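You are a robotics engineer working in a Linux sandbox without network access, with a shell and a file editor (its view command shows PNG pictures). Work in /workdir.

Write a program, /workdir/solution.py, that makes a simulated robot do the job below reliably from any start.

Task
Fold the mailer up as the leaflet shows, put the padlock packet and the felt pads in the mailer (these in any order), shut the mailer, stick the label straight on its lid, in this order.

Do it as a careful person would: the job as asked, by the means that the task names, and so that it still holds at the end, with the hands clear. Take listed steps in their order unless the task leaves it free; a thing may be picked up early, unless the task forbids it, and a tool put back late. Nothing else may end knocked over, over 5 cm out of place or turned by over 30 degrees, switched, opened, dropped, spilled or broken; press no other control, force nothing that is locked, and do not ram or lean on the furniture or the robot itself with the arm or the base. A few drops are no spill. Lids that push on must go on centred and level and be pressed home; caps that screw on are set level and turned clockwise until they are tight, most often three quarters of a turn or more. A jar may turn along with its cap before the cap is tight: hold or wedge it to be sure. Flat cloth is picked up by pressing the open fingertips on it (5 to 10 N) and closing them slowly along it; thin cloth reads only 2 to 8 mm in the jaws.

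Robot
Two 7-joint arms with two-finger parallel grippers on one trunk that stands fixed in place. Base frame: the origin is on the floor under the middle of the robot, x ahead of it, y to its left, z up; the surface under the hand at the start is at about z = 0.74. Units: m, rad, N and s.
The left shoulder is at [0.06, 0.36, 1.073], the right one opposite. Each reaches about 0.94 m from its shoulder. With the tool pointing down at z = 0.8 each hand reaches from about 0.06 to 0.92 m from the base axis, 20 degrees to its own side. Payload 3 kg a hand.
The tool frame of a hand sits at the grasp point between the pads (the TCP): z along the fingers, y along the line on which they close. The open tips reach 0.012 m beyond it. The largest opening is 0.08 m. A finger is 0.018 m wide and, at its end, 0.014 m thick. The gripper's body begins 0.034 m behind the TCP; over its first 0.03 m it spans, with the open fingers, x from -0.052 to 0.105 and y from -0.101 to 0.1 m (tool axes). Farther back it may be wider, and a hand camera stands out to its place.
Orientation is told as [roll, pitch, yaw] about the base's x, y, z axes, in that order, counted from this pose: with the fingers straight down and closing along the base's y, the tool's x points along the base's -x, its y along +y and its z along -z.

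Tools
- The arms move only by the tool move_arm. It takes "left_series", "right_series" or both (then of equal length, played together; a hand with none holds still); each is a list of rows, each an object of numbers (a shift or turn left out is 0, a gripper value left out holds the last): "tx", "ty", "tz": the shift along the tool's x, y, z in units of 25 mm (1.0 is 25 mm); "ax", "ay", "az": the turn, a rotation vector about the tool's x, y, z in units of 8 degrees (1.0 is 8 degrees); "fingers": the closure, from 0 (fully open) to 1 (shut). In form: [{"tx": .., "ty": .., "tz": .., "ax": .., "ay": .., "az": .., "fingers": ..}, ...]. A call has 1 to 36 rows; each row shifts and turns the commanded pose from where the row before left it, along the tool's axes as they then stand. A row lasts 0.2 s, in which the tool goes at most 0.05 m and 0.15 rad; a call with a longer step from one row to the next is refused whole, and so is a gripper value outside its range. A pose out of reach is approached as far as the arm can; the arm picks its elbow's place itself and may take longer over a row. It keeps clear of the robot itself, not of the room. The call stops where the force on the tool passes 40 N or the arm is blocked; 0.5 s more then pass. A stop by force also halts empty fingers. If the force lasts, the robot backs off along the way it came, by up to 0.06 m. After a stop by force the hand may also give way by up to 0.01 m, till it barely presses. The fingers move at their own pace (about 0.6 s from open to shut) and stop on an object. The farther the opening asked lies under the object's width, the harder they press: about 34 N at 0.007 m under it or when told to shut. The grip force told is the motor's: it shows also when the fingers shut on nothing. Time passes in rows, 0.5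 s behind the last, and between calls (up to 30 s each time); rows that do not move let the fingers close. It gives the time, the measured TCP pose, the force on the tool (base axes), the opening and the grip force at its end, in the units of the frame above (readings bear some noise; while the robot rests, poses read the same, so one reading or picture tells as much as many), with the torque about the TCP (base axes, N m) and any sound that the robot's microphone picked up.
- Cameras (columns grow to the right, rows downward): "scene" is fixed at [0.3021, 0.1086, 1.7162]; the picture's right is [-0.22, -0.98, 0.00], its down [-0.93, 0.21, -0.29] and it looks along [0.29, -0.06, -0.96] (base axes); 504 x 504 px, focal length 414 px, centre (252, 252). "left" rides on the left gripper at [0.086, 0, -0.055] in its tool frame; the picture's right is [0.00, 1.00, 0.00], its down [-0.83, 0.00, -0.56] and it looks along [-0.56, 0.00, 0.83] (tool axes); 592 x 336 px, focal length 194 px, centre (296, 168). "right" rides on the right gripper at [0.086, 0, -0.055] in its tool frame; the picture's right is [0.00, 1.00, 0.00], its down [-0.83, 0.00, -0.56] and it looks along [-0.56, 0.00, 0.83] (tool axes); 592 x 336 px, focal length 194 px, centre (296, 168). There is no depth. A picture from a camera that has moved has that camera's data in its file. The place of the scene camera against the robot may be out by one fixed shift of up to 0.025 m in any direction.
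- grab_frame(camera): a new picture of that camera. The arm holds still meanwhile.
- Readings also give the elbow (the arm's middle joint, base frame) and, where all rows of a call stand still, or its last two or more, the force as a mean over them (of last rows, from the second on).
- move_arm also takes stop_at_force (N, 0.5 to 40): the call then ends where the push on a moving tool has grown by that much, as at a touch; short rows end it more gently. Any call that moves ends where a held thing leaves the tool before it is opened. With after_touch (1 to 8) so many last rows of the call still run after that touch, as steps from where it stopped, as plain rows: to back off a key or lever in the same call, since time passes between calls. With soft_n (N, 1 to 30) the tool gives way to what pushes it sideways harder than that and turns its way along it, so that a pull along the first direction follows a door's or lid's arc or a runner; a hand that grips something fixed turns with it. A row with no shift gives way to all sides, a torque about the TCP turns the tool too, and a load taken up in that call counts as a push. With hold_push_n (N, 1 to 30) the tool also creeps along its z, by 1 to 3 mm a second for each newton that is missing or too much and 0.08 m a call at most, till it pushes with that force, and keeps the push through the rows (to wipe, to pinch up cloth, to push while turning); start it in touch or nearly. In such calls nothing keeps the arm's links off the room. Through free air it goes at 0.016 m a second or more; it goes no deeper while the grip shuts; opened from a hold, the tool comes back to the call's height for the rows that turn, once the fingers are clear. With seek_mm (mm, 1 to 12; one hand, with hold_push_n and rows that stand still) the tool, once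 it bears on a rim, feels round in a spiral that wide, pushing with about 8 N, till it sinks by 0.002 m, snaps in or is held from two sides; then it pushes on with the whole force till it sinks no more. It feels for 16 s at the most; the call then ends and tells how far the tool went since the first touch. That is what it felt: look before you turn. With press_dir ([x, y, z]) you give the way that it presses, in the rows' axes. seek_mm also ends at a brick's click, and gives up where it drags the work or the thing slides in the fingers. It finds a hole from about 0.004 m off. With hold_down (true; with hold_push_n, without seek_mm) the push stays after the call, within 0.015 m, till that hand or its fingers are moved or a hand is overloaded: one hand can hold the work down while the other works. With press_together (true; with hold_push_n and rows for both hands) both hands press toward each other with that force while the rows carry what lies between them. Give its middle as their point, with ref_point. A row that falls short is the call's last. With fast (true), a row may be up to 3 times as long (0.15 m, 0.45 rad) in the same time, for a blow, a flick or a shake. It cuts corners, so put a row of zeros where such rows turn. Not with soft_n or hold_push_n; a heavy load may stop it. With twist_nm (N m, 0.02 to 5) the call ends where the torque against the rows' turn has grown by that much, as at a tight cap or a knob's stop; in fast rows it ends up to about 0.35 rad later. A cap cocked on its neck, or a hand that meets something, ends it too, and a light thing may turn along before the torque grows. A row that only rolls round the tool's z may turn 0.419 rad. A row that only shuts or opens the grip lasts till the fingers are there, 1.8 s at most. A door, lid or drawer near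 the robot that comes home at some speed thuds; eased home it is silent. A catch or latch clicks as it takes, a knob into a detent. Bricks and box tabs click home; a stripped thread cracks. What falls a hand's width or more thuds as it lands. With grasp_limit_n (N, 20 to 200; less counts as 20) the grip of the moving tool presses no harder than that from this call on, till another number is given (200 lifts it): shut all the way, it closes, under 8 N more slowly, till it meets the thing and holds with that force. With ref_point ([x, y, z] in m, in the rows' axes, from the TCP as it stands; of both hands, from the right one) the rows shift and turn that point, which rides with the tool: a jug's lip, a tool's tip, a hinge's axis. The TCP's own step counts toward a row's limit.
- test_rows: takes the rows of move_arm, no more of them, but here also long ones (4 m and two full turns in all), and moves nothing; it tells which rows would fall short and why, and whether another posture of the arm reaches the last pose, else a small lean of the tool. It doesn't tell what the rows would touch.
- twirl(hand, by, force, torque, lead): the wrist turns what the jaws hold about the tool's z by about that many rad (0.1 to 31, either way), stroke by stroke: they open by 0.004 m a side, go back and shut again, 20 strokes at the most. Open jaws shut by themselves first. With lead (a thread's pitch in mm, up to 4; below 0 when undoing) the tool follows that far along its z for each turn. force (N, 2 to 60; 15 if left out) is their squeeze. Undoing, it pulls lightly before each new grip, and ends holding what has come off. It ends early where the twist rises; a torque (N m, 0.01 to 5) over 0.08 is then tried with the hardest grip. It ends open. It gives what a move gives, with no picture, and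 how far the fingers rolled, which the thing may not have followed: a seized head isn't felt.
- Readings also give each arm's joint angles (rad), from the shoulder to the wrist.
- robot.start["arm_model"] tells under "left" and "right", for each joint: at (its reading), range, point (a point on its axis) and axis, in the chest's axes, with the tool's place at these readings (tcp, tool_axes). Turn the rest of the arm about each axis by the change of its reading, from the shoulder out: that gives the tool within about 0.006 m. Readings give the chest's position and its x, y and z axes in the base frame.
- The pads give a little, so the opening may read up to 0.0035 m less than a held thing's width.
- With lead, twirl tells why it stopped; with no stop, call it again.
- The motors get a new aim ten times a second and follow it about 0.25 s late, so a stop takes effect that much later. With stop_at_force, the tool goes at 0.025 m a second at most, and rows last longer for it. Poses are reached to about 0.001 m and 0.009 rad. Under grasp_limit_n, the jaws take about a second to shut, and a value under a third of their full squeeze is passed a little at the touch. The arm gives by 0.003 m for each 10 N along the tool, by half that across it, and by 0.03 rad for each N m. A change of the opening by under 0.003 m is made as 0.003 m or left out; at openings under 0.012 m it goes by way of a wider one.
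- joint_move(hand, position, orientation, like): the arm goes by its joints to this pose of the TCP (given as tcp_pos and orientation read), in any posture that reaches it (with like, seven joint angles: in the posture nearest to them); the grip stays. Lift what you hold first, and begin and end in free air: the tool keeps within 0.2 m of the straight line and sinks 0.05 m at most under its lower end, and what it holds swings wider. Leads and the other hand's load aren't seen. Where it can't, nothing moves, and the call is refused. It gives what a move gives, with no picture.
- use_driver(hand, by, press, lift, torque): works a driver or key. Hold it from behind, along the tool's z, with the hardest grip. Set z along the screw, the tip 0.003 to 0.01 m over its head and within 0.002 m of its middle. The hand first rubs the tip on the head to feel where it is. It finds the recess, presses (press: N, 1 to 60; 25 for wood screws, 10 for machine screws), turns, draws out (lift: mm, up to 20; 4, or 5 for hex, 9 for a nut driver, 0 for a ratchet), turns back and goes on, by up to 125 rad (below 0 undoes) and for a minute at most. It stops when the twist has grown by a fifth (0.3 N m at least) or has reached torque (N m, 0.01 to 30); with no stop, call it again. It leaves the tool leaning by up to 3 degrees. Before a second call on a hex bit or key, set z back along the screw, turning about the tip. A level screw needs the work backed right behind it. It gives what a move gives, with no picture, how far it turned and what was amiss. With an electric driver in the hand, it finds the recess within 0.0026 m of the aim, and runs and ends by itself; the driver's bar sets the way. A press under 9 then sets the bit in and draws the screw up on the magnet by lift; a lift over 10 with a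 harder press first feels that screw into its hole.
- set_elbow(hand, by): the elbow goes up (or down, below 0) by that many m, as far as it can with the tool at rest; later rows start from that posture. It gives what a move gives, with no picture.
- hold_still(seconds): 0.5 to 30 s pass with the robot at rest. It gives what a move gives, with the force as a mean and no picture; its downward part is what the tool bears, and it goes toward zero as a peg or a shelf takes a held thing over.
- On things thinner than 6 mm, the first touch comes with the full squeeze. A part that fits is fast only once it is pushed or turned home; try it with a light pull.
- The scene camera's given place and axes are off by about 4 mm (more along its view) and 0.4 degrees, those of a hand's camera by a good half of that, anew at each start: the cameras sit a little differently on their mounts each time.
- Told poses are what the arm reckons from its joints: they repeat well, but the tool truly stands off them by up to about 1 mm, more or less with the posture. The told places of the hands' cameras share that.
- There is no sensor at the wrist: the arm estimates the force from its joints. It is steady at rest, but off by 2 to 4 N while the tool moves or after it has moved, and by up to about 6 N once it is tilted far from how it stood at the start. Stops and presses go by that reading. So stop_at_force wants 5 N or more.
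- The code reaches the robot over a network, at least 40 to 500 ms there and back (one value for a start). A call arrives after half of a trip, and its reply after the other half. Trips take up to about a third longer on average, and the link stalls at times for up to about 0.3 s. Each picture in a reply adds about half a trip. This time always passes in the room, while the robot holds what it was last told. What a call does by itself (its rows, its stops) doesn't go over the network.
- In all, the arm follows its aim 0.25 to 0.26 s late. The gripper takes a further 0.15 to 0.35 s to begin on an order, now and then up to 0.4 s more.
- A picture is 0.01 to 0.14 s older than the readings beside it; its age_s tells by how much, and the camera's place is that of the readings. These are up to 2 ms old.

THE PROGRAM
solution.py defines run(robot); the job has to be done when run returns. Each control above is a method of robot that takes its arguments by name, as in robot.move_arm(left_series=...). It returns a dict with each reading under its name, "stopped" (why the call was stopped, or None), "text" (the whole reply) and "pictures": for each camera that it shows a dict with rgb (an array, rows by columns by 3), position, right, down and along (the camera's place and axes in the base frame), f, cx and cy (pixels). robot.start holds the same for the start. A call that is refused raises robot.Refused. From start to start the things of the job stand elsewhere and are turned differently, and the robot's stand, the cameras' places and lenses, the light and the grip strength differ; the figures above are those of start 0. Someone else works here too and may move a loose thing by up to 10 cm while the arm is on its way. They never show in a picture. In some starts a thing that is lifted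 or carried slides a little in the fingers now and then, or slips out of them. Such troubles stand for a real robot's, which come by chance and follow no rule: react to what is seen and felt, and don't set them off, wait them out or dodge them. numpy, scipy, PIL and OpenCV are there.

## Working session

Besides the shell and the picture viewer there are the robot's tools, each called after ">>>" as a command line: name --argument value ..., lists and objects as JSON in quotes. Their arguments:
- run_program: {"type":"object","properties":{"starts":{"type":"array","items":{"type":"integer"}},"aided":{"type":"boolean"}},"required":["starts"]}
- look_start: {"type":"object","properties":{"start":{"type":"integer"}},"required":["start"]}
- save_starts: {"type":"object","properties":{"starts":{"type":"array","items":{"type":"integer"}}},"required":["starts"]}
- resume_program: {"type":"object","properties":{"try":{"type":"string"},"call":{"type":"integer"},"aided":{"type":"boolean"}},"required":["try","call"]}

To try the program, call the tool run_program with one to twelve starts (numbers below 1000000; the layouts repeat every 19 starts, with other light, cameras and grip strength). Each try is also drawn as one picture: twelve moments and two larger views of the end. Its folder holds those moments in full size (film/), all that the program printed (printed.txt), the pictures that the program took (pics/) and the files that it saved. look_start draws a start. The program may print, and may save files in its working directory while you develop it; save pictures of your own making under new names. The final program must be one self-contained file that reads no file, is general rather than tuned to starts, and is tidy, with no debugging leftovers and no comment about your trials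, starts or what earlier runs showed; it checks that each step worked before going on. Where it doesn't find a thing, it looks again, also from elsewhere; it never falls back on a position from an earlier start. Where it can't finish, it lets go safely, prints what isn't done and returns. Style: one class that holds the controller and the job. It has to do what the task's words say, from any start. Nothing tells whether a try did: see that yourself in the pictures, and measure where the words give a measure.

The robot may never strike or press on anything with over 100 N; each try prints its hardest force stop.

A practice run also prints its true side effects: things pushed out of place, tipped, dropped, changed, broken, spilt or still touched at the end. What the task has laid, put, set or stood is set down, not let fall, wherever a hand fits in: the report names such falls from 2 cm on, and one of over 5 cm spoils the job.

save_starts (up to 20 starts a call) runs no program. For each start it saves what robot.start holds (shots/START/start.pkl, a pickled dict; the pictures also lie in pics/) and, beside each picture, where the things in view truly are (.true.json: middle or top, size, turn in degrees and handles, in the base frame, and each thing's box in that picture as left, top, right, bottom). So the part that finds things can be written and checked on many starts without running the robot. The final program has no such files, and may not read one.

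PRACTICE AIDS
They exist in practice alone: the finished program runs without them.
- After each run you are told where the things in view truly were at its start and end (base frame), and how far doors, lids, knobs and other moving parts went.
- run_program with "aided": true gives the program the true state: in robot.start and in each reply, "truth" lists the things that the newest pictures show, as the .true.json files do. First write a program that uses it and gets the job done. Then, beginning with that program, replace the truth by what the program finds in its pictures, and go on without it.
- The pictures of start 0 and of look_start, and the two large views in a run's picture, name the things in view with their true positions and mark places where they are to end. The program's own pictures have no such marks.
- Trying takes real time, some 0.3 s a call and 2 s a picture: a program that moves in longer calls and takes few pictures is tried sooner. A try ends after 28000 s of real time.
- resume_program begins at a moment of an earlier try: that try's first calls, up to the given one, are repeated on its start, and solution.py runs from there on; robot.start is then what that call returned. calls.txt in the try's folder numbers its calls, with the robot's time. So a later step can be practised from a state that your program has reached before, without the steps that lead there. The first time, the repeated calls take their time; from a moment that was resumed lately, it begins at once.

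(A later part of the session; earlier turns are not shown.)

```bash
cd /workdir; ls; cat job.py
```

```text
__pycache__
dev.py
fake.py
job.py
job_old1.py
kin.py
lay.py
lib.py
ortho.py
pics
runs
sheet.py
shots
show
solution.py
start0
t1.py
t2.py
t3.py
v
"""Fold a roll-end mailer, pack it, shut it and label it.

Lengths are in mm and angles in degrees, in the bench frame: u to the robot's right, v away from it,
w up from the table. A place is (u, v, yaw). A hand's pose is (u, v, w, azimuth, pitch, roll): the
azimuth is where its camera sits, a positive pitch leans the hand toward the camera.
Moves are written for the right hand; side -1 mirrors them for the left.
"""
import cv2
import numpy as np
from scipy.spatial.transform import Rotation

LEFT, RIGHT = -1, 1
HAND = {LEFT: 'left', RIGHT: 'right'}
TO_BENCH = np.array([[0., -1, 0], [1, 0, 0], [0, 0, 1]])
TABLE = np.array([0, 0, 0.74])
TIP = 12.4
OPEN, SHUT = 80., 0.
ELBOW_OUT = (1.38, -0.75, -1.24, 2.7, -0.9, 0.97, 0.86)


def cos(a):
    return np.cos(np.radians(a))


def sin(a):
    return np.sin(np.radians(a))


def turn(axis, angle):
    return Rotation.from_rotvec(np.radians(angle) * np.asarray(axis, float)).as_matrix()


def axes(pose):
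    """The tool's axes, as columns."""
    return Rotation.from_euler('ZYX', pose[3:6], degrees=True).as_matrix() * [1, -1, -1]


def pose_at(point, azimuth, pitch=0., roll=0., spot=(0, 0, 0)):
    """The pose that brings a spot of the tool to a point."""
    pose = np.array([*point, azimuth, pitch, roll], float)
    pose[:3] -= axes(pose) @ spot
    return pose


def shifted(pose, u=0., v=0., w=0.):
    return pose + np.array([u, v, w, 0, 0, 0])


def placed(pose, place, side=RIGHT):
    """A pose given in a place's frame (mirrored for the left side), in the bench frame."""
    u, v, w, azimuth, pitch, roll = pose
    if side == LEFT:
        u, azimuth, roll = -u, -180 - azimuth, -roll
    c, s = cos(place[2]), sin(place[2])
    return np.array([place[0] + c * u - s * v, place[1] + s * u + c * v, w, azimuth + place[2], pitch, roll])


def blank_panels():
    """name: (parent, point on the crease, crease axis, outline) of the flat blank."""
    def both(half):
        return half + [(-u, v) for u, v in half[::-1]]

    panels = {
        'base': (None, (0, 0), (1, 0), both([(98.3, -59), (98.3, 59)])),
        'front wall': ('base', (0, -59), (-1, 0), both([(95, -121.7), (95, -59)])),
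        'back wall': ('base', (0, 59), (1, 0), both([(95, 59), (95, 121.9)])),
        'lid': ('back wall', (0, 121.9), (1, 0), both([(87.2, 121.9), (87.2, 236.6)])),
        'tuck flap': ('lid', (0, 236.6), (1, 0),
                      both([(82.5, 236.6), (82.5, 271.5), (79.5, 282.5), (71.5, 290.5), (60.5, 293.5)])),
    }
    ear = [(95, 62.5), (145, 63), (149, 66.5), (149, 104), (124, 118.5), (95, 120)]
    wing = [(87.2, 124), (103, 129), (117, 139), (131, 156), (141, 175), (141, 212), (87.2, 230)]
    for side, name in HAND.items():
        for part, parent, outline in (
                ('front ear', 'front wall', [(u, -v) for u, v in ear]),
                ('back ear', 'back wall', ear),
                ('lid wing', 'lid', wing),
                ('outer wall', 'base', [(98.3, -60.5), (161.2, -60.5), (161.2, 60.5), (98.3, 60.5)]),
                ('wall top', name + ' outer wall', [(161.2, -56.5), (168.1, -56.5), (168.1, 56.5), (161.2, 56.5)]),
                ('inner wall', name + ' wall top', [(168.1, -56.5), (229, -53), (229, 53), (168.1, 56.5)])):
            panels[f'{name} {part}'] = (parent, (side * outline[0][0], 0), (0, -side),
                                        [(side * u, v) for u, v in outline])
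    return panels


PANELS = blank_panels()
HOLD = pose_at((64, -59, 53), 0, 20)


def panel_frames(place, folds):
    """name: (rotation, shift) that carry the flat blank's points to the bench frame."""
    frames = {}
    for name, (parent, point, axis, _) in PANELS.items():
        if parent is None:
            frames[name] = turn((0, 0, 1), place[2]), np.array([place[0], place[1], 0.])
        else:
            outer, shift = frames[parent]
            fold, point = turn((*axis, 0), folds.get(name, 0.)), np.array([*point, 1.5])
            frames[name] = outer @ fold, shift + outer @ (point - fold @ point)
    return frames


class Trouble(Exception):
    """A step did not work."""


class Packer:
    def __init__(self, robot):
        self.robot = robot
        self.reply = robot.start
        self.aim = {side: np.array([0, 0, 0, -90., 0, 0]) for side in HAND}
        for side in HAND:
            self.aim[side] = self.measured(side)
        self.box = None
        self.edge = None

    # ---- motion

    def measured(self, side):
        name = HAND[side]
        tool = TO_BENCH @ Rotation.from_euler('xyz', self.reply[name + '_orientation']).as_matrix() * [-1, 1, -1]
        angles = Rotation.from_matrix(tool * [1, -1, -1]).as_euler('ZYX', degrees=True)
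        angles[0] += 360 * np.round((self.aim[side][3] - angles[0]) / 360)
        return np.r_[TO_BENCH @ (self.reply[name + '_tcp_pos'] - TABLE) * 1000, angles]

    def force(self, side):
        return TO_BENCH @ self.reply[HAND[side] + '_ft_force']

    def gap(self, side):
        return self.reply[HAND[side] + '_finger_gap'] * 1000

    def move(self, paths, step=35., wait=0., **options):
        """Lead the hands through paths {side: [pose or (pose, opening), ...]}; tells whether they ran through."""
        stations = []
        now = {side: self.aim[side] for side in paths}
        for i in range(max(map(len, paths.values()))):
            goals = {side: path[min(i, len(path) - 1)] for side, path in paths.items()}
            goals = {side: goal if isinstance(goal, tuple) else (goal, None) for side, goal in goals.items()}
            count = 1
            for side, (goal, _) in goals.items():
                change = goal - now[side]
                count = max(count, np.linalg.norm(change[:3]) / step,
                            np.hypot(abs(change[3]) + abs(change[5] * sin(goal[4])), np.hypot(*change[4:])) / 8)
            count = int(np.ceil(count))
            for k in range(1, count + 1):
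                stations.append({side: (now[side] + (goal - now[side]) * k / count, opening)
                                 for side, (goal, opening) in goals.items()})
            now = {side: goal for side, (goal, _) in goals.items()}
        stations += [stations[-1]] * round(wait / 0.2)
        for first in range(0, len(stations), 36):
            series = {HAND[side] + '_series': [] for side in paths}
            for station in stations[first:first + 36]:
                for side, (pose, opening) in station.items():
                    tool = axes(self.aim[side])
                    shift = tool.T @ (pose - self.aim[side])[:3] / 25
                    spin = Rotation.from_matrix(tool.T @ axes(pose)).as_rotvec(degrees=True) / 8
                    row = dict(zip(('tx', 'ty', 'tz', 'ax', 'ay', 'az'), map(float, (*shift, *spin))))
                    if opening is not None:
                        row['fingers'] = float(1 - opening / OPEN)
                    series[HAND[side] + '_series'].append(row)
                    self.aim[side] = pose
            self.reply = self.robot.move_arm(**series, **options)
            if 'out of reach' in self.reply['text']:
                for side in paths:
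                    self.aim[side] = self.measured(side)
                return False
            if self.reply['stopped']:
                for side in HAND if 'limit' in self.reply['stopped'] else paths:
                    self.aim[side] = self.measured(side)
                return False
        return True

    def on_box(self, side, path):
        """A path written for the right hand in the mailer's frame, as that side's path in the bench frame."""
        return [(placed(item[0], self.box, side), item[1]) if isinstance(item, tuple) else placed(item, self.box, side)
                for item in path]

    def work(self, side, path, **options):
        return self.move({side: self.on_box(side, path)}, **options)

    def rest(self, seconds):
        self.reply = self.robot.hold_still(seconds=seconds)

    def press(self, side, point, azimuth, pitch, force=14., card=3., hover=40.):
        """Press both open fingertips on flat card at a point of the mailer."""
        touch = pose_at((*point, card - 1.2), azimuth, pitch, spot=(9 * np.sign(pitch), 0, TIP))
        self.work(side, [(shifted(touch, w=hover), OPEN), shifted(touch, w=5)])
        self.work(side, [shifted(touch, w=-0.3 * force)], step=3.)

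    def lift(self, side, height):
        pose = self.aim[side].copy()
        self.move({side: [shifted(pose, w=4), shifted(pose, w=9), shifted(pose, w=height - pose[2])]})

    def swing(self, side, pose, posture):
        """Go to a pose in free air with the arm near a posture."""
        tool = TO_BENCH.T @ axes(pose) * [-1, 1, -1]
        self.reply = self.robot.joint_move(hand=HAND[side], position=list(TO_BENCH.T @ pose[:3] / 1000 + TABLE),
                                           orientation=list(Rotation.from_matrix(tool).as_euler('xyz')),
                                           like=list(posture))
        self.aim[side] = pose

    def park(self, *sides, azimuth=-90.):
        self.move({side: [placed(np.array([300, 400, 280, azimuth, 0, 0.]), (0, 0, 0), side)] for side in sides})

    def release(self, side, opening=50.):
        """Open the fingers and draw back along them."""
        pose = self.aim[side]
        self.move({side: [(pose, opening)] * 4 + [shifted(pose, *(-60 * axes(pose)[:, 2]))]})

    # ---- walls

    def drag(self, side, target):
        grip = relative_pose(self.aim[side], self.box)
        self.move({side: [placed(grip, self.box + (target - self.box) * k / 6) for k in range(1, 7)]}, step=6.)

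    @staticmethod
    def on_wall(end, angle, radius, pitch):
        """Shut fingertips against the outside of the front (-1) or back (1) wall."""
        return pose_at((38, end * (59 + radius * cos(angle) + 1.5 * sin(angle)), 1.5 + radius * sin(angle) - 1.5 * cos(angle)),
                       90 * end, pitch, spot=(-9, 0, TIP))

    def bend_front_crease(self):
        def arc(angle):
            return self.on_wall(-1, angle, np.interp(angle, [-9, 10, 40], [58, 55, 50]), np.interp(angle, [-9, 30], [20, 30]))
        start = arc(-9)
        self.work(LEFT, [(shifted(start, v=-18, w=70), SHUT), shifted(start, v=-18), start]
                  + [arc(a) for a in range(-5, 81, 5)], wait=2.)
        self.work(LEFT, [arc(a) for a in range(70, 29, -10)] + [shifted(arc(30), v=-10)])

    def bend_back_crease(self):
        """With the back wall held down, raise the base by the front wall."""
        def arc(angle):
            radius = np.interp(angle, [8, 25], [160, 146])
            return pose_at((40, 59 - radius * cos(angle), 1.5 + radius * sin(angle)), -90,
                           np.interp(angle, [8, 40], [30, 42]), spot=(-9, 0, TIP))
        self.work(LEFT, [arc(a) for a in range(8, 45, 4)])
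        self.work(LEFT, [arc(a) for a in range(50, 81, 6)], wait=3.)
        self.work(LEFT, [arc(a) for a in range(74, 43, -10)] + [shifted(arc(44), v=-35)])

    def tip_onto_base(self):
        def arc(angle):
            return pose_at((30, 59 - 90 * cos(angle), 3 + 90 * sin(angle)), -90, 0, spot=(9, 0, TIP))
        self.lift(RIGHT, 40)
        self.work(RIGHT, [pose_at((60, 130, 150), 90, 20), pose_at((230, 170, 240), 20, 10)])
        self.work(LEFT, [pose_at((30, -95, 185), -90, 10), (pose_at((30, 25, 180), -90, 0), OPEN), arc(62)])
        self.work(LEFT, [arc(a) for a in range(55, 9, -5)], step=6.)

    def fold_back_wall(self):
        def hook(angle):
            out = 1.5 + 13 * sin(angle)
            return pose_at((72, 59 + 205 * cos(angle) + out * sin(angle), 1.5 + 205 * sin(angle) - out * cos(angle)),
                           0, 28, spot=(-9, 0, TIP))

        def arc(angle):
            return self.on_wall(1, angle, np.interp(angle, [100, 140], [50, 56]), np.interp(angle, [90, 140], [45, 38]))
        start = hook(14)
        self.work(RIGHT, [(shifted(start, u=60, w=120), SHUT), shifted(start, u=45, w=10), start])
        self.work(RIGHT, [hook(a) for a in range(20, 111, 10)], wait=2.)
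        self.work(RIGHT, [hook(90), hook(70), shifted(hook(55), u=50)])
        self.work(RIGHT, [pose_at((190, 200, 170), 45, 30), pose_at((170, 190, 80), 90, 45), shifted(arc(55), v=70, w=5)])
        self.work(RIGHT, [arc(a) for a in range(60, 141, 10)])
        self.work(RIGHT, [arc(a) for a in range(145, 168, 3)], step=3., wait=6.)
        self.work(RIGHT, [arc(a) for a in range(160, 79, -10)] + [shifted(arc(80), v=80), shifted(arc(80), u=150, v=80, w=50)])

    def fold_front_wall(self):
        def arc(angle):
            return self.on_wall(-1, angle, np.interp(angle, [100, 140], [51, 57]), np.interp(angle, [30, 60], [30, 35]))
        hold = pose_at((155, 22, 1.8), 90, 0, spot=(0, 0, TIP))
        self.lift(LEFT, 35)
        self.move({RIGHT: self.on_box(RIGHT, [pose_at((230, 100, 130), 90, 10), (shifted(hold, u=50, w=60), OPEN),
                                              shifted(hold, u=30, w=12), shifted(hold, w=6)]),
                   LEFT: self.on_box(LEFT, [pose_at((30, -20, 40), -90, 10), pose_at((30, -30, 110), -90, 10),
                                            (pose_at((30, -135, 100), -90, 20), SHUT)])})
        self.work(RIGHT, [shifted(hold, w=-4.5)], step=3.)
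        self.work(LEFT, [shifted(arc(30), v=-25), arc(30)] + [arc(a) for a in range(40, 141, 10)])
        self.work(LEFT, [arc(a) for a in range(145, 165, 3)], step=3., wait=6.)
        self.work(LEFT, [arc(a) for a in range(160, 69, -10)] + [shifted(arc(70), v=-15, w=40)])

    # ---- sides

    def pinch_front_wall(self, side):
        self.work(side, [(shifted(HOLD, u=25, w=60), 50), shifted(HOLD, u=12, w=30), HOLD, (HOLD, SHUT)], wait=1.)
        self.work(side, [shifted(HOLD, w=-1.5)])

    @staticmethod
    def on_ear(end, angle):
        """The back of the inner open finger against the outside of the front (-1) or back (1) ear."""
        along, out = np.array([cos(angle), -end * sin(angle)]), np.array([sin(angle), end * cos(angle)])
        middle = (95, 59 * end) + 38 * along + (9 * abs(out[1]) + 8.5 * abs(out[0]) + 1.5) * out
        return pose_at((*middle, 36), -90, 15 * end, spot=(0, 48.5, TIP))

    def fold_ears(self, side):
        def fork(angle):
            point = (95 + 43 * cos(angle) + 2 * sin(angle), 59 - 43 * sin(angle) + 2 * cos(angle), 30)
            return pose_at(point, -np.interp(angle, [0, 90], [0, 65]), np.interp(angle, [10, 70], [30, 10]),
                           spot=(0, -25, TIP))
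        start = shifted(fork(-20), v=28)
        self.work(side, [(shifted(start, u=90, w=70), 50), shifted(start, u=45, w=10), start])
        self.work(side, [fork(a) for a in range(-20, 101, 15)], wait=2.)
        self.work(side, [fork(75), shifted(fork(55), u=10, v=-10, w=45)])
        start = self.on_ear(1, 35)
        self.work(side, [(shifted(start, u=25, v=-25, w=40), OPEN), shifted(start, u=25, v=-15), start])
        self.work(side, [self.on_ear(1, a) for a in range(60, 166, 15)], wait=4.)
        self.work(side, [self.on_ear(1, a) for a in range(140, 79, -20)])
        start = self.on_ear(-1, -50)
        self.work(side, [shifted(self.on_ear(1, 80), v=-20, w=45), shifted(start, w=45), start])
        self.work(side, [self.on_ear(-1, a) for a in range(-40, 156, 15)], wait=4.)
        self.work(side, [self.on_ear(-1, a) for a in range(140, 79, -20)] + [shifted(self.on_ear(-1, 80), u=10, w=50)])

    def raise_side_wall(self, side):
        def tilted(angle):
            return np.r_[(98, 0, 0) + turn((0, 1, 0), angle) @ (HOLD[:3] - (98, 0, 0)), HOLD[3:] + (0, angle, 0)]

        def arc(angle):
            return pose_at((98 + 118 * cos(angle) + 1.5 * sin(angle), -35, 1.5 + 118 * sin(angle) - 1.5 * cos(angle)),
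                           0, np.interp(angle, [20, 60, 90], [25, 30, 25]), spot=(-9, 0, TIP))

        def over(angle):
            return pose_at((93 - 45 * sin(angle) + 1.5 * cos(angle), -35, 66 + 45 * cos(angle) + 1.5 * sin(angle)),
                           0, np.interp(angle, [0, 60], [25, 10]), spot=(-9, 0, TIP))
        holder = -side
        self.move({holder: self.on_box(holder, [tilted(a) for a in (3, 6, 9)]),
                   side: self.on_box(side, [pose_at((230, -35, 130), -45, 10), (pose_at((270, -35, 110), 0, 25), SHUT)])})
        self.work(side, [shifted(arc(18), u=40), arc(18), arc(27)])
        self.move({holder: self.on_box(holder, [tilted(a) for a in (6, 3, 0)] + [shifted(HOLD, w=-1.5)]),
                   side: self.on_box(side, [arc(a) for a in (32, 37, 42, 47)])})
        self.work(side, [arc(a) for a in range(55, 91, 7)] + [over(a) for a in range(10, 101, 10)], wait=3.)
        self.work(side, [over(a) for a in range(80, 19, -20)] + [shifted(over(20), u=50, w=20)])

    def roll_inner_wall(self, side):
        def fingers(inner, height, opening, roll=0.):
            return pose_at((inner, -8, height), -90, 0, roll, spot=(0, opening / 2, TIP)), opening
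        self.work(side, [fingers(175, 135, OPEN), fingers(150, 100, OPEN)])
        self.work(side, [fingers(110, 100, OPEN), fingers(80, 92, OPEN), fingers(58, 78, OPEN)], step=10.)
        self.work(side, [fingers(48, 64, OPEN), fingers(46, 55, 70), fingers(48, 45, 56), fingers(52, 35, 50),
                         fingers(60, 26, 42)], step=5.)
        self.move({-side: [(self.aim[-side], 14)]}, wait=0.4)
        for opening in (10.2, 9.4, 11., 8.6):
            self.work(side, [fingers(75, 26, 28, 6), fingers(90.5, 26, opening, 6)], step=5., wait=0.8)
            self.work(side, [fingers(90.5, 10.5, opening, 6)], step=2.5)
            clicked = 'click' in self.reply['text']
            self.work(side, [fingers(84, 12, 24, 6)], step=5., wait=0.4)
            if clicked:
                break
            self.work(side, [fingers(80, 26, 28, 6)], step=5.)
        self.work(side, [fingers(80, 30, 30), fingers(80, 90, 30)])
        return clicked

    # ---- lid

    @staticmethod
    def on_flap(lid, flap=0.):
        """A grip on the end of the tuck flap, for given folds."""
        tool, shift = panel_frames((0, 0, 0), {'back wall': 90, 'lid': lid, 'tuck flap': flap})['tuck flap']
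        lean = turn((1, 0, 0), lid + flap) @ turn((0, 1, 0), 15)
        return np.r_[tool @ (45, 275, 1.5) + shift, Rotation.from_matrix(lean).as_euler('ZYX', degrees=True)]

    def pinch_flap(self, side, lid):
        grip = self.on_flap(lid)
        self.work(side, [(shifted(grip, u=90, w=50), OPEN), shifted(grip, *(-45 * axes(grip)[:, 2])), grip, (grip, SHUT)], wait=1.)

    def fold_wing(self, side, lid):
        def arc(angle):
            along, out = np.array([cos(angle), sin(angle)]), np.array([sin(angle), -cos(angle)])
            u, depth = (87.2, 0) + 42 * along + (9 * abs(out[1]) + 8.5 * abs(out[0]) + 1.5) * out
            point = (u, 59 - 70 * sin(lid) - depth * cos(lid), 64.4 + 70 * cos(lid) - depth * sin(lid))
            return pose_at(point, -90, 0, -10, spot=(0, 48.5, TIP))
        start = arc(-12)
        self.work(side, [(shifted(start, u=45, v=-40, w=60), OPEN), shifted(start, u=35), start])
        self.work(side, [arc(a) for a in range(5, 156, 15)], wait=4.)
        self.work(side, [arc(a) for a in range(140, 79, -20)] + [shifted(arc(80), u=50, w=30)])

    def press_side_wall(self, side):
        touch = pose_at((100, 0, 65.5), 0, 42, spot=(0, 0, TIP))
        self.work(side, [(shifted(touch, u=70, w=70), 60), shifted(touch, u=15, w=20), shifted(touch, w=4)])
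        self.work(side, [shifted(touch, w=-3.5)], step=2.)

    def fold_tuck_flap(self, side, lid):
        self.work(side, [self.on_flap(lid + (-40 - lid) * a / 96, a) for a in range(8, 97, 8)], wait=3.)
        self.work(side, [self.on_flap(-40 + (96 - a) / 4, a) for a in range(86, 55, -10)])
        self.release(side)

    def shut_lid(self, side):
        def push(lid, flap, pitch):
            tool, shift = panel_frames((0, 0, 0), {'back wall': 90, 'lid': lid, 'tuck flap': flap})['tuck flap']
            return pose_at(tool @ (10, 268, 0) + shift, -90, pitch, spot=(-9, 0, TIP))
        start = push(-45, 55, -20)
        self.work(side, [(shifted(start, u=70, v=-60, w=80), SHUT), shifted(start, v=15, w=60), shifted(start, v=15)])
        self.work(side, [push(lid, np.interp(lid, [0, 50], [58, 78]), np.interp(lid, [-30, 10, 50], [-20, 0, 20]))
                         for lid in range(-40, 51, 5)])
        self.work(side, [push(53, 88, 26), push(55, 100, 32), push(56, 110, 35)], step=5.)
        self.work(side, [push(60, 110, 35), push(65, 109, 35), push(70, 106, 35), push(74, 103, 35)], step=5.)
        self.work(side, [shifted(push(74, 103, 35), v=-12, w=4), pose_at((10, -75, 150), -90, 10)])
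        top = pose_at((10, -40, 66), -90, 0, spot=(0, 0, TIP))
        self.work(side, [(shifted(top, w=70), 60), shifted(top, w=40)])
        self.work(side, [shifted(top, w=-5)], step=4., wait=2.)
        self.lift(side, 150)


def relative_pose(pose, place):
    c, s = cos(place[2]), sin(place[2])
    u, v = pose[:2] - place[:2]
    return np.array([c * u + s * v, c * v - s * u, pose[2], pose[3] - place[2], *pose[4:]])
```

```bash
cd /workdir; cat dev.py; echo ------; cat t3.py; echo -----; cat fake.py; echo -----; cat kin.py; echo ----; cat show; echo; cat solution.py
```

```text
"""development harness: truth, logging, clearances, resume"""
import sys,pickle,os,json,itertools
sys.path.insert(0,'/workdir')
import numpy as np, cv2
from PIL import Image
import job
from job import *
SHORT={'front wall':'FW','back wall':'BW','lid':'LID','tuck flap':'TF','base':'base'}
for S,s_ in (('left','l'),('right','r')):
    for a,b in (('front ear','FE'),('back ear','BE'),('outer wall','OW'),('wall top','WT'),('inner wall','IW'),('lid wing','WG')): SHORT[S+' '+a]=s_+b
def boxpts(x,y,z,d=5):
    g=[np.linspace(a,b,max(2,int(abs(b-a)/d)+1)) for a,b in (x,y,z)]
    P=np.array(list(itertools.product(*g)))
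    return P[np.any([(P[:,i]==g[i][0])|(P[:,i]==g[i][-1]) for i in range(3)],0)]
def cyl(r,z):
    return np.array([(r*cos(a),r*sin(a),zz) for a in range(0,360,10) for zz in np.arange(z[0],z[1]+1,8)])
FIX={'body':np.r_[boxpts((-21,21),(-100,100),(-50,-34)),boxpts((-29,29),(-100,100),(-100,-55))],'block':boxpts((-52,-28),(-18,18),(-83,-45)),
     'stalk':boxpts((30,75),(-10,10),(-78,-62)),'cam':boxpts((75,112),(-21,21),(-80,-47)),'link7':cyl(46,(-230,-105))}
def hand_parts(pose,gap):
    F=np.array([(x,gap/2+t*np.interp(z,[-34,-23,5,12.4],[24,24,14,13.5]),z) for x in (-9,-3,3,9) for t in (0,.5,1) for z in np.linspace(-34,12.4,17)])
    R=axes(pose)
    return {k:P@R.T+pose[:3] for k,P in {**FIX,'f+':F,'f-':F*[1,-1,1]}.items()}
def poly_dist(P,poly):
    poly=np.array(poly,float); a=poly; b=np.roll(poly,-1,0); e=b-a
    t=np.clip(((P[:,None,:2]-a)*e).sum(2)/(e*e).sum(1),0,1)
    d=np.linalg.norm(P[:,None,:2]-a-t[...,None]*e,axis=2).min(1)
    cr=e[:,0]*(P[:,None,1]-a[:,1])-e[:,1]*(P[:,None,0]-a[:,0])
    d[(cr>=0).all(1)|(cr<=0).all(1)]=0
    return np.hypot(d,np.maximum(abs(P[:,2]-1.5)-1.5,0))
def clearance(pose,gap,frames,lim=4):
    out=[]
    for k,P in hand_parts(pose,gap).items():
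        if P[:,2].min()<lim: out.append('%s/table %.0f'%(k,P[:,2].min()))
        for n,(R,t) in frames.items():
            d=poly_dist((P-t)@R,PANELS[n][3]).min()
            if d<lim: out.append('%s/%s %.0f'%(k,SHORT[n],d))
    return out
def hands_apart(a,ga,b,gb):
    from scipy.spatial import cKDTree
    A=hand_parts(a,ga);B=hand_parts(b,gb); T={k:cKDTree(P) for k,P in B.items()}
    return min((T[kb].query(P)[0].min(),ka,kb) for ka,P in A.items() for kb in B)
def arm_points(model,chest,q):
    """joint origins and axes in the bench frame"""
    R=np.eye(3);t=np.zeros(3);out=[]
    for P,A,at,qq in zip(model['point'],model['axis'],model['at'],q):
        p=R@P+t; a=R@A; out.append((TO_BENCH@(p+chest-TABLE)*1000,TO_BENCH@a))
        Q=turn(a/np.linalg.norm(a),np.degrees(qq-at)); R=Q@R; t=Q@(t-p)+p
    return out
def arm_spheres(model,chest,q,pose,gap):
    J=arm_points(model,chest,q); S=[]
    def cap(n,a,b,r): S.extend((n,*(a+(b-a)*t),r) for t in np.linspace(0,1,8))
    el,a4=J[3]; wr,a6=J[5]; a5=J[4][1]*np.sign(J[4][1]@(wr-el)); z=axes(pose)[:,2]
    cap('elbow',el-60*a4,el+60*a4,60); cap('upper',J[1][0],J[2][0],60); cap('fore',wr-330*a5,wr-200*a5,58)
    cap('plate',wr-200*a5-50*a6,wr-85*a6,38); cap('l6',wr-80*a6,wr+20*a6,50); cap('l7',pose[:3]-125*z,pose[:3]-270*z,46)
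    for k,P in hand_parts(pose,gap).items():
        if k!='link7': S.extend((k,*p,0) for p in P[::7])
    return [x[0] for x in S],np.array([x[1:] for x in S])
def arms_apart(A,B):
    D=np.linalg.norm(A[1][:,None,:3]-B[1][None,:,:3],axis=2)-A[1][:,None,3]-B[1][None,:,3]
    i,j=np.unravel_index(D.argmin(),D.shape); return D.min(),A[0][i],B[0][j]
def relative(pose,place):
    c,s=cos(place[2]),sin(place[2]); d=pose[:2]-place[:2]
    return np.r_[c*d[0]+s*d[1],-s*d[0]+c*d[1],pose[2],pose[3]-place[2],pose[4:]]
def bench(p): return TO_BENCH@(np.array(p)-TABLE)*1000
class Tap:
    def __init__(s,robot,dev): s.qf=open('calls.pkl','wb'); pickle.dump(('start',{},{a:b for a,b in robot.start.items() if a not in ('pictures','truth')}),s.qf); s.r=robot; s.d=dev; s.start=robot.start; s.Refused=robot.Refused
    def __getattr__(s,k):
        def call(**kw):
            rep=getattr(s.r,k)(**kw); s.d.calls+=1; s.d.note(rep)
            pickle.dump((k,kw,{a:b for a,b in rep.items() if a not in ('pictures','truth')}),s.qf); s.qf.flush(); return rep
        return call
class Dev(Packer):
    KEEP=None
    def __init__(s,robot,resume=None,edge=None):
        s.f=open('log.txt','w'); s.T={}; s.calls=0; s.npic=0; s.fresh=set(); s.quiet=False; s.model=robot.start.get('arm_model')
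        super().__init__(Tap(robot,s)); s.edge=edge
        if resume:
            d=pickle.load(open('/workdir/runs/%s/state_%d.pkl'%resume,'rb')); s.__dict__.update(d); s.npic=0
        s.note(robot.start)
    def mark(s,name):
        pickle.dump({k:v for k,v in s.__dict__.items() if k not in ('f','robot','reply','quiet')},open('state_%d.pkl'%s.calls,'wb'))
        s.log('== %s: call %d, t=%.0f'%(name,s.calls,s.reply['time']))
    def log(s,*a): print(*a,file=s.f,flush=True)
    def note(s,rep):
        t=rep.get('truth')
        if t is not None:
            t=t.get('things',[]) if isinstance(t,dict) else t
            s.fresh={x['name'] for x in t}
            for x in t: s.T[x['name']]=x
    def true_place(s,name='mailer'):
        m=s.T[name]; yaw=m['yaw']+90
        if name=='mailer':
            for n,sg in (('front wall',-1),('back wall',1)):
                if 'mailer '+n in s.fresh and 'mailer' not in s.fresh: pass
        return np.r_[bench(m['centre'])[:2],(yaw+180)%360-180]
    def true_folds(s): return {k[7:]:x['now'] for k,x in s.T.items() if 'now' in x and k[7:] in PANELS}
    def true_frames(s):
        fr=panel_frames(s.true_place(),s.true_folds())
        return fr
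    def status(s):
        if 'mailer' not in s.T: return ''
        o=' '.join('%s%s=%.0f'%('' if 'mailer '+k in s.fresh else '~',SHORT[k],a) for k,a in s.true_folds().items() if abs(a)>1.5)
        m=s.T['mailer']; ref=s.box if s.box is not None else np.zeros(3)
        r=relative(np.r_[bench(m['centre']),s.true_place()[2],0,0],ref)
        return o+' %sbox[%.0f %.0f %.0f|%.0f] t%s'%('' if 'mailer' in s.fresh else '~',*r[:4],m['tilt'])
    def move(s,paths,tag='',**kw):
        ok=super().move(paths,**kw)
        if s.quiet and ok: return ok
        t='%5.1f %s'%(s.reply['time'],tag or sys._getframe(2 if sys._getframe(1).f_code.co_name=='work' else 1).f_lineno)
        ref=s.box if s.box is not None else np.zeros(3)
        for h in paths:
            m=s.measured(h); e=m-s.aim[h]
            t+=' %s[%.0f %.0f %.0f]'%(HAND[h][0].upper(),*relative(m,ref)[:3])
            if abs(e).max()>1.5: t+=' e[%.0f %.0f %.0f|%.0f]'%(*e[:3],abs(e[3:]).max())
            if np.linalg.norm(s.force(h))>4: t+=' F[%.0f %.0f %.0f]'%tuple(s.force(h))
            if 0.5<s.gap(h)<78.5: t+=' g%.1f'%s.gap(h)+('/%.0fN'%s.reply[HAND[h]+'_grip_force'] if s.reply[HAND[h]+'_grip_force']>2 else '')
            if 'mailer' in s.T and s.T['mailer']['tilt']<3:
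                c=clearance(m,s.gap(h),s.true_frames(),2.5)
                if c: t+=' {'+', '.join(c)+'}'
        d=arms_apart(*[arm_spheres(s.model[HAND[h]],np.array(s.reply['chest position']),s.reply[HAND[h]+'_joint angles'],s.measured(h),s.gap(h)) for h in HAND])
        if d[0]<50: t+=' ARMS %.0f %s/%s'%d
        for h in paths:
            q=np.array(s.reply[HAND[h]+'_joint angles']); r=np.array(s.model[HAND[h]]['range']); m=np.minimum(q-r[:,0],r[:,1]-q)
            if m.min()<0.15: t+=' LIM %s q%d=%.2f'%(HAND[h][0],m.argmin()+1,q[m.argmin()])
        if s.reply['stopped']: t+=' STOP '+str(s.reply['stopped'])[:110]
        for l in s.reply['text'].split('\n'):
            k=l.split(':')[0]
            if not (k.startswith(('left_','right_','chest','time','stop')) or 'joints allow' in k): t+=' | '+l[:160]
        st=s.status()
        if st!=getattr(s,'laststatus',None): t+='\n        '+st
        s.laststatus=st; s.log(t); return ok
    def snap(s,cam='scene',tag=''):
        s.npic+=1; p=s.robot.grab_frame(camera=cam)['pictures'][cam]; n='p%02d_%s_%s'%(s.npic,cam,tag)
        pickle.dump({**p,'truth':dict(s.T),'fresh':s.fresh,'hands':{h:(s.measured(h),s.gap(h)) for h in HAND}},open(n+'.pkl','wb')); Image.fromarray(np.array(p['rgb'],np.uint8)).save(n+'.png')
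        st=s.status()
        if st!=getattr(s,'laststatus',None): s.log('   (%s) %s'%(tag,st))
        s.laststatus=st
        return p
    def tab(s,side=RIGHT):
        f=s.true_folds(); n=HAND[side]; a,b,c=[f[n+' '+k] for k in ('outer wall','wall top','inner wall')]
        p=np.array([98.3,1.5])
        for L,t in ((62.9,a),(6.9,a+b),(63.9,a+b+c)): p=p+L*np.array([cos(t),sin(t)])
        s.log('      TAB OW %.1f WT %.1f IW %.1f -> u %.1f w %.1f  FE %.1f BE %.1f FW %.1f BW %.1f %s'%(a,b,c,*p,f[n+' front ear'],f[n+' back ear'],f['front wall'],f['back wall'],''.join('~' for k in ('outer wall','wall top','inner wall') if 'mailer '+n+' '+k not in s.fresh)))
------
from fake import *
import sys
c=Dry(Fake()); c.box=np.array([50,420,0.])
def home(*S):
    for s in S: c.swing(s,placed(np.array([280,430,200,-90,0,0.]),(0,0,0),s),ELBOW_OUT)
home(LEFT,RIGHT)
c.move({RIGHT:c.on_box(RIGHT,[pose_at((230, 170, 240), 20, 10)])})
c.press(LEFT,(30,-40),-90,15,force=15,hover=12)
c.folds=F(FW=40,BW=27); c.skip=('BW','LID','TF','lWG','rWG','lBE','rBE','base')
print('BW'); c.fold_back_wall()
c.box=np.array([30,470,0.])
c.folds=F(FW=40,BW=93,LID=-35,rBE=-35,lBE=-35); c.skip=('FW','lFE','rFE','base','rOW','rIW','rWT')
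print('FW'); c.fold_front_wall()
home(LEFT,RIGHT)
c.folds=F(FW=92,BW=90,LID=-35,rBE=-35,lBE=-35,lFE=-30,rFE=-30); c.skip=('FW',)
print('pinch'); c.pinch_front_wall(LEFT)
c.skip=('rFE','rBE')
print('ears'); c.fold_ears(RIGHT)
c.skip=('FW','rOW','rIW','rWT'); c.folds.update(F(rFE=90,rBE=90))
print('raise'); c.raise_side_wall(RIGHT)
print('roll'); c.roll_inner_wall(RIGHT)
-----
"""kinematics-only stand-in for the robot"""
from kin import *
import dev
from job import *
class Refused(Exception): pass
class Fake:
    Refused=Refused
    def __init__(s,q=None):
        s.q={h:np.array(q[h] if q else ST[h+'_joint angles'],float) for h in ('left','right')}; s.g={'left':.08,'right':.08}; s.t=0; s.cmd={}
        for h in s.q: s.cmd[h]=fk(h,s.q[h])[:2]
        s.start={**s.rep(),'arm_model':MODEL}; s.reset()
    def reset(s): s.worst={'left':(9,0),'right':(9,0),'arms':(999,),'short':0,'jump':0}
    def rep(s,text=''):
        r={'time':s.t,'stopped':None,'text':text,'chest position':CHEST}
        for h,q in s.q.items():
            x,T,*_=fk(h,q); r[h+'_tcp_pos']=x; r[h+'_orientation']=Rot.from_matrix(T*[-1,1,-1]).as_euler('xyz'); r[h+'_ft_force']=np.zeros(3); r[h+'_finger_gap']=s.g[h]; r[h+'_joint angles']=q.copy()
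        return r
    def pose(s,h):
        x,T,*_=fk(h,s.q[h]); return np.r_[TO_BENCH@(x-TABLE)*1000,Rot.from_matrix(TO_BENCH@T*[1,-1,-1]).as_euler('ZYX',degrees=True)]
    def check(s):
        for h,q in s.q.items():
            r=np.array(MODEL[h]['range']); m=np.minimum(q-r[:,0],r[:,1]-q); s.worst[h]=min(s.worst[h],(m.min(),m.argmin()+1))
        s.worst['arms']=min(s.worst['arms'],dev.arms_apart(*[dev.arm_spheres(MODEL[h],CHEST,s.q[h],s.pose(h),s.g[h]*1000) for h in s.q]))
    def move_arm(s,**kw):
        n=max(len(kw.get(h+'_series',[])) for h in s.q)
        for i in range(n):
            for h in s.q:
                if h+'_series' not in kw: continue
                row=kw[h+'_series'][i]; x,T=s.cmd[h]
                x=x+T@np.array([row[a] for a in ('tx','ty','tz')])*.025; T=T@Rot.from_rotvec(np.radians(8)*np.array([row[a] for a in ('ax','ay','az')])).as_matrix()
                s.cmd[h]=x,T; q,e=ik(h,s.q[h],x,T,it=12); s.worst['jump']=max(s.worst['jump'],abs(q-s.q[h]).max()); s.q[h]=q
                s.worst['short']=max(s.worst['short'],np.linalg.norm(e[:3])*1000+np.linalg.norm(e[3:])*100)
                if 'fingers' in row: s.g[h]=.08*(1-row['fingers'])
            s.t+=.2
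            for h in s.q:
                if h+'_series' in kw and getattr(s,'watch',None): s.watch(h)
            if i%2==0 or i==n-1: s.check()
        s.t+=.8
        return s.rep()
    def joint_move(s,hand,position,orientation,like):
        x=np.array(position); T=Rot.from_euler('xyz',orientation).as_matrix()*[-1,1,-1]; like=np.array(like); q=like.copy()
        for i in range(15): q,e=ik(hand,q,x,T,pull=lambda q:.7*(like-q))
        s.q[hand]=q; s.cmd[hand]=x,T; s.t+=3; return s.rep()
    def hold_still(s,seconds): s.t+=seconds; return s.rep()
    def summary(s):
        w=s.worst; o='L %.2f q%d R %.2f q%d'%(*w['left'],*w['right'])+' arms %.0f %s/%s'%w['arms']+(' SHORT %.0f'%w['short'] if w['short']>1 else '')+(' jump %.1f'%w['jump'] if w['jump']>.5 else ''); s.reset(); return o
import sys
class Dry(Packer):
    verbose=True; folds=None; skip=(); lim=6; joints=False
    def move(s,paths,**kw):
        s.robot.watch=s.watch if s.folds is not None else None; s.near={}
        ok=super().move(paths,**kw)
        if s.verbose: print('  ',sys._getframe(2 if sys._getframe(1).f_code.co_name=='work' else 1).f_lineno,s.robot.summary(),*[HAND[h][0]+str(s.robot.q[HAND[h]].round(2)) for h in paths if s.joints],
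            ' '.join('%s %.0f'%kv for kv in s.near.items()))
        return ok
    def watch(s,h):
        fr={k:v for k,v in panel_frames(s.box,s.folds).items() if dev.SHORT[k] not in s.skip}
        for c in dev.clearance(s.robot.pose(h),s.robot.g[h]*1000,fr,s.lim):
            k,d=c.split(); k=h[0]+':'+k; s.near[k]=min(s.near.get(k,99),float(d))
LONG={v:k for k,v in dev.SHORT.items()}
def F(**kw): return {LONG[k]:v for k,v in kw.items()}
def state(run,n):
    """joint angles and aims after a mark"""
    d=pickle.load(open('/workdir/runs/%s/state_%d.pkl'%(run,n),'rb')); rep=[c for c in calls(run) if 'left_tcp_pos' in c[2]][-1][2]
    c=Dry(Fake({h:rep[h+'_joint angles'] for h in ('left','right')})); c.box=d['box']; return c
-----
"""offline arm model"""
import pickle,numpy as np
from scipy.spatial.transform import Rotation as Rot
from job import TO_BENCH,TABLE,axes
ST=pickle.load(open('/workdir/shots/14/start.pkl','rb')); MODEL=ST['arm_model']; CHEST=np.array(ST['chest position'])
def rod(a,t):
    K=np.array([[0,-a[2],a[1]],[a[2],0,-a[0]],[-a[1],a[0],0]]); return np.eye(3)+np.sin(t)*K+(1-np.cos(t))*K@K
def fk(h,q):
    m=MODEL[h]; R=np.eye(3); t=np.zeros(3); P=[];A=[]
    for p,a,at,qq in zip(m['point'],m['axis'],m['at'],q):
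        p=R@p+t; a=R@a; a=a/np.linalg.norm(a); P.append(p+CHEST);A.append(a)
        Q=rod(a,qq-at); R=Q@R; t=Q@(t-p)+p
    x=R@m['tcp']+t+CHEST; T=R@np.array(m['tool_axes']).T
    P=np.array(P);A=np.array(A)
    return x,T,np.r_[np.cross(A,x-P).T,A.T],P,A
def target(pose): return TO_BENCH.T@pose[:3]/1000+TABLE,TO_BENCH.T@axes(pose)
def err(h,q,x,T):
    x0,T0,J,_,_=fk(h,q); return np.r_[x-x0,Rot.from_matrix(T@T0.T).as_rotvec()],J
def ik(h,q,x,T,W=None,pull=None,it=30):
    q=np.array(q,float); r=np.array(MODEL[h]['range'])
    for i in range(it):
        e,J=err(h,q,x,T)
        if np.abs(e).max()<2e-5 and i>0: break
        w=np.ones(7) if W is None else W.copy()
        for k in range(3):
            Jw=J*w; d=w*(Jw.T@np.linalg.solve(Jw@Jw.T+1e-5*np.eye(6),e))
            if pull is not None and i==0:
                n=np.linalg.svd(J)[2][-1]; d=d+n*(n@pull(q))
            hit=((q+d<r[:,0])|(q+d>r[:,1]))&(w>0)
            if not hit.any(): break
            w[hit]=0
        d*=min(1,0.3/np.abs(d).max()); q=np.clip(q+d,r[:,0],r[:,1])
    return q,err(h,q,x,T)[0]
def calls(run):
    f=open('/workdir/runs/%s/calls.pkl'%run,'rb'); out=[]
    while True:
        try: out.append(pickle.load(f))
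        except EOFError: return out
def manifold(h,pose,q0):
    x,T=target(pose); r=np.array(MODEL[h]['range']); out=[]
    big=dict(MODEL[h]); keep=MODEL[h]['range']; MODEL[h]['range']=[[-9,9]]*7
    q,e=ik(h,q0,x,T,it=200); last=None
    for i in range(400):
        n=np.linalg.svd(fk(h,q)[2])[2][-1]
        if last is not None and n@last<0: n=-n
        last=n; q,e=ik(h,q+0.06*n,x,T); w=(q-r.mean(1)+np.pi)%(2*np.pi)-np.pi+r.mean(1)
        out.append(w)
    MODEL[h]['range']=keep
    return np.array(out)
----
#!/bin/bash
# show [cols] [scale] : log and picture sheet of the newest run
R=$(ls -dt /workdir/runs/*/ | head -1); echo $R; cat $R/log.txt
fs=$(ls $R/p[0-9]*.png 2>/dev/null); [ -n "$fs" ] && python3 /workdir/sheet.py /workdir/v/a.png ${1:-3} ${2:-0.8} $fs

import sys; sys.path.insert(0,'/workdir')
from dev import *
def run(robot):
    c=Dev(robot,resume=('031_start14',76))
    side=RIGHT
    def fingers(inner, height, opening,roll=0):
        return pose_at((inner, -8, height), -90, 0, roll, spot=(0, opening / 2, TIP)), opening
    r=6 if axes(np.array([0,0,0,-90,0,6.]))[0,2]>0 else -6
    c.quiet=True
    c.work(side, [fingers(175, 135, OPEN), fingers(150, 100, OPEN)])
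    c.work(side, [fingers(110, 100, OPEN), fingers(80, 92, OPEN), fingers(58, 78, OPEN)], step=10.)
    c.work(side, [fingers(48, 64, OPEN), fingers(46, 55, 70),fingers(48, 45, 56), fingers(52, 35, 50),fingers(60, 25, 42),fingers(75, 25, 28,r)], step=5.)
    c.tab()
    def rep(t):
        c.log(t,'w %.1f gap %.1f grip %.1f F'%(c.measured(side)[2]-TIP,c.gap(side),c.reply['right_grip_force']),c.force(side).round(0),[l for l in c.reply['text'].split('\n') if 'lick' in l or 'ound' in l]); c.tab()
    for o in (12.5,11.5,13.5,10.5):
        u=90.3+(13.7-o)/2
        c.work(side,[fingers(u,25,o,r)],step=5.,wait=1.); rep('closed %.1f'%o)
        for w in (20,16,12):
            c.work(side,[fingers(u,w,o,r)],step=3.); rep(' press %d'%w)
        if c.true_folds()['right wall top']>80: break
        c.work(side,[fingers(u,25,o,r)],step=5.)
        c.work(side,[fingers(78,25,26,r)],step=5.,wait=.4); rep('opened')
    c.work(side,[fingers(78,20,34,r),fingers(78,30,34,r),fingers(78,90,34,r)],step=10.); rep('out')
    c.release(LEFT,80); rep('released')
    c.snap('right'); c.snap()
    c.mark('end')
```

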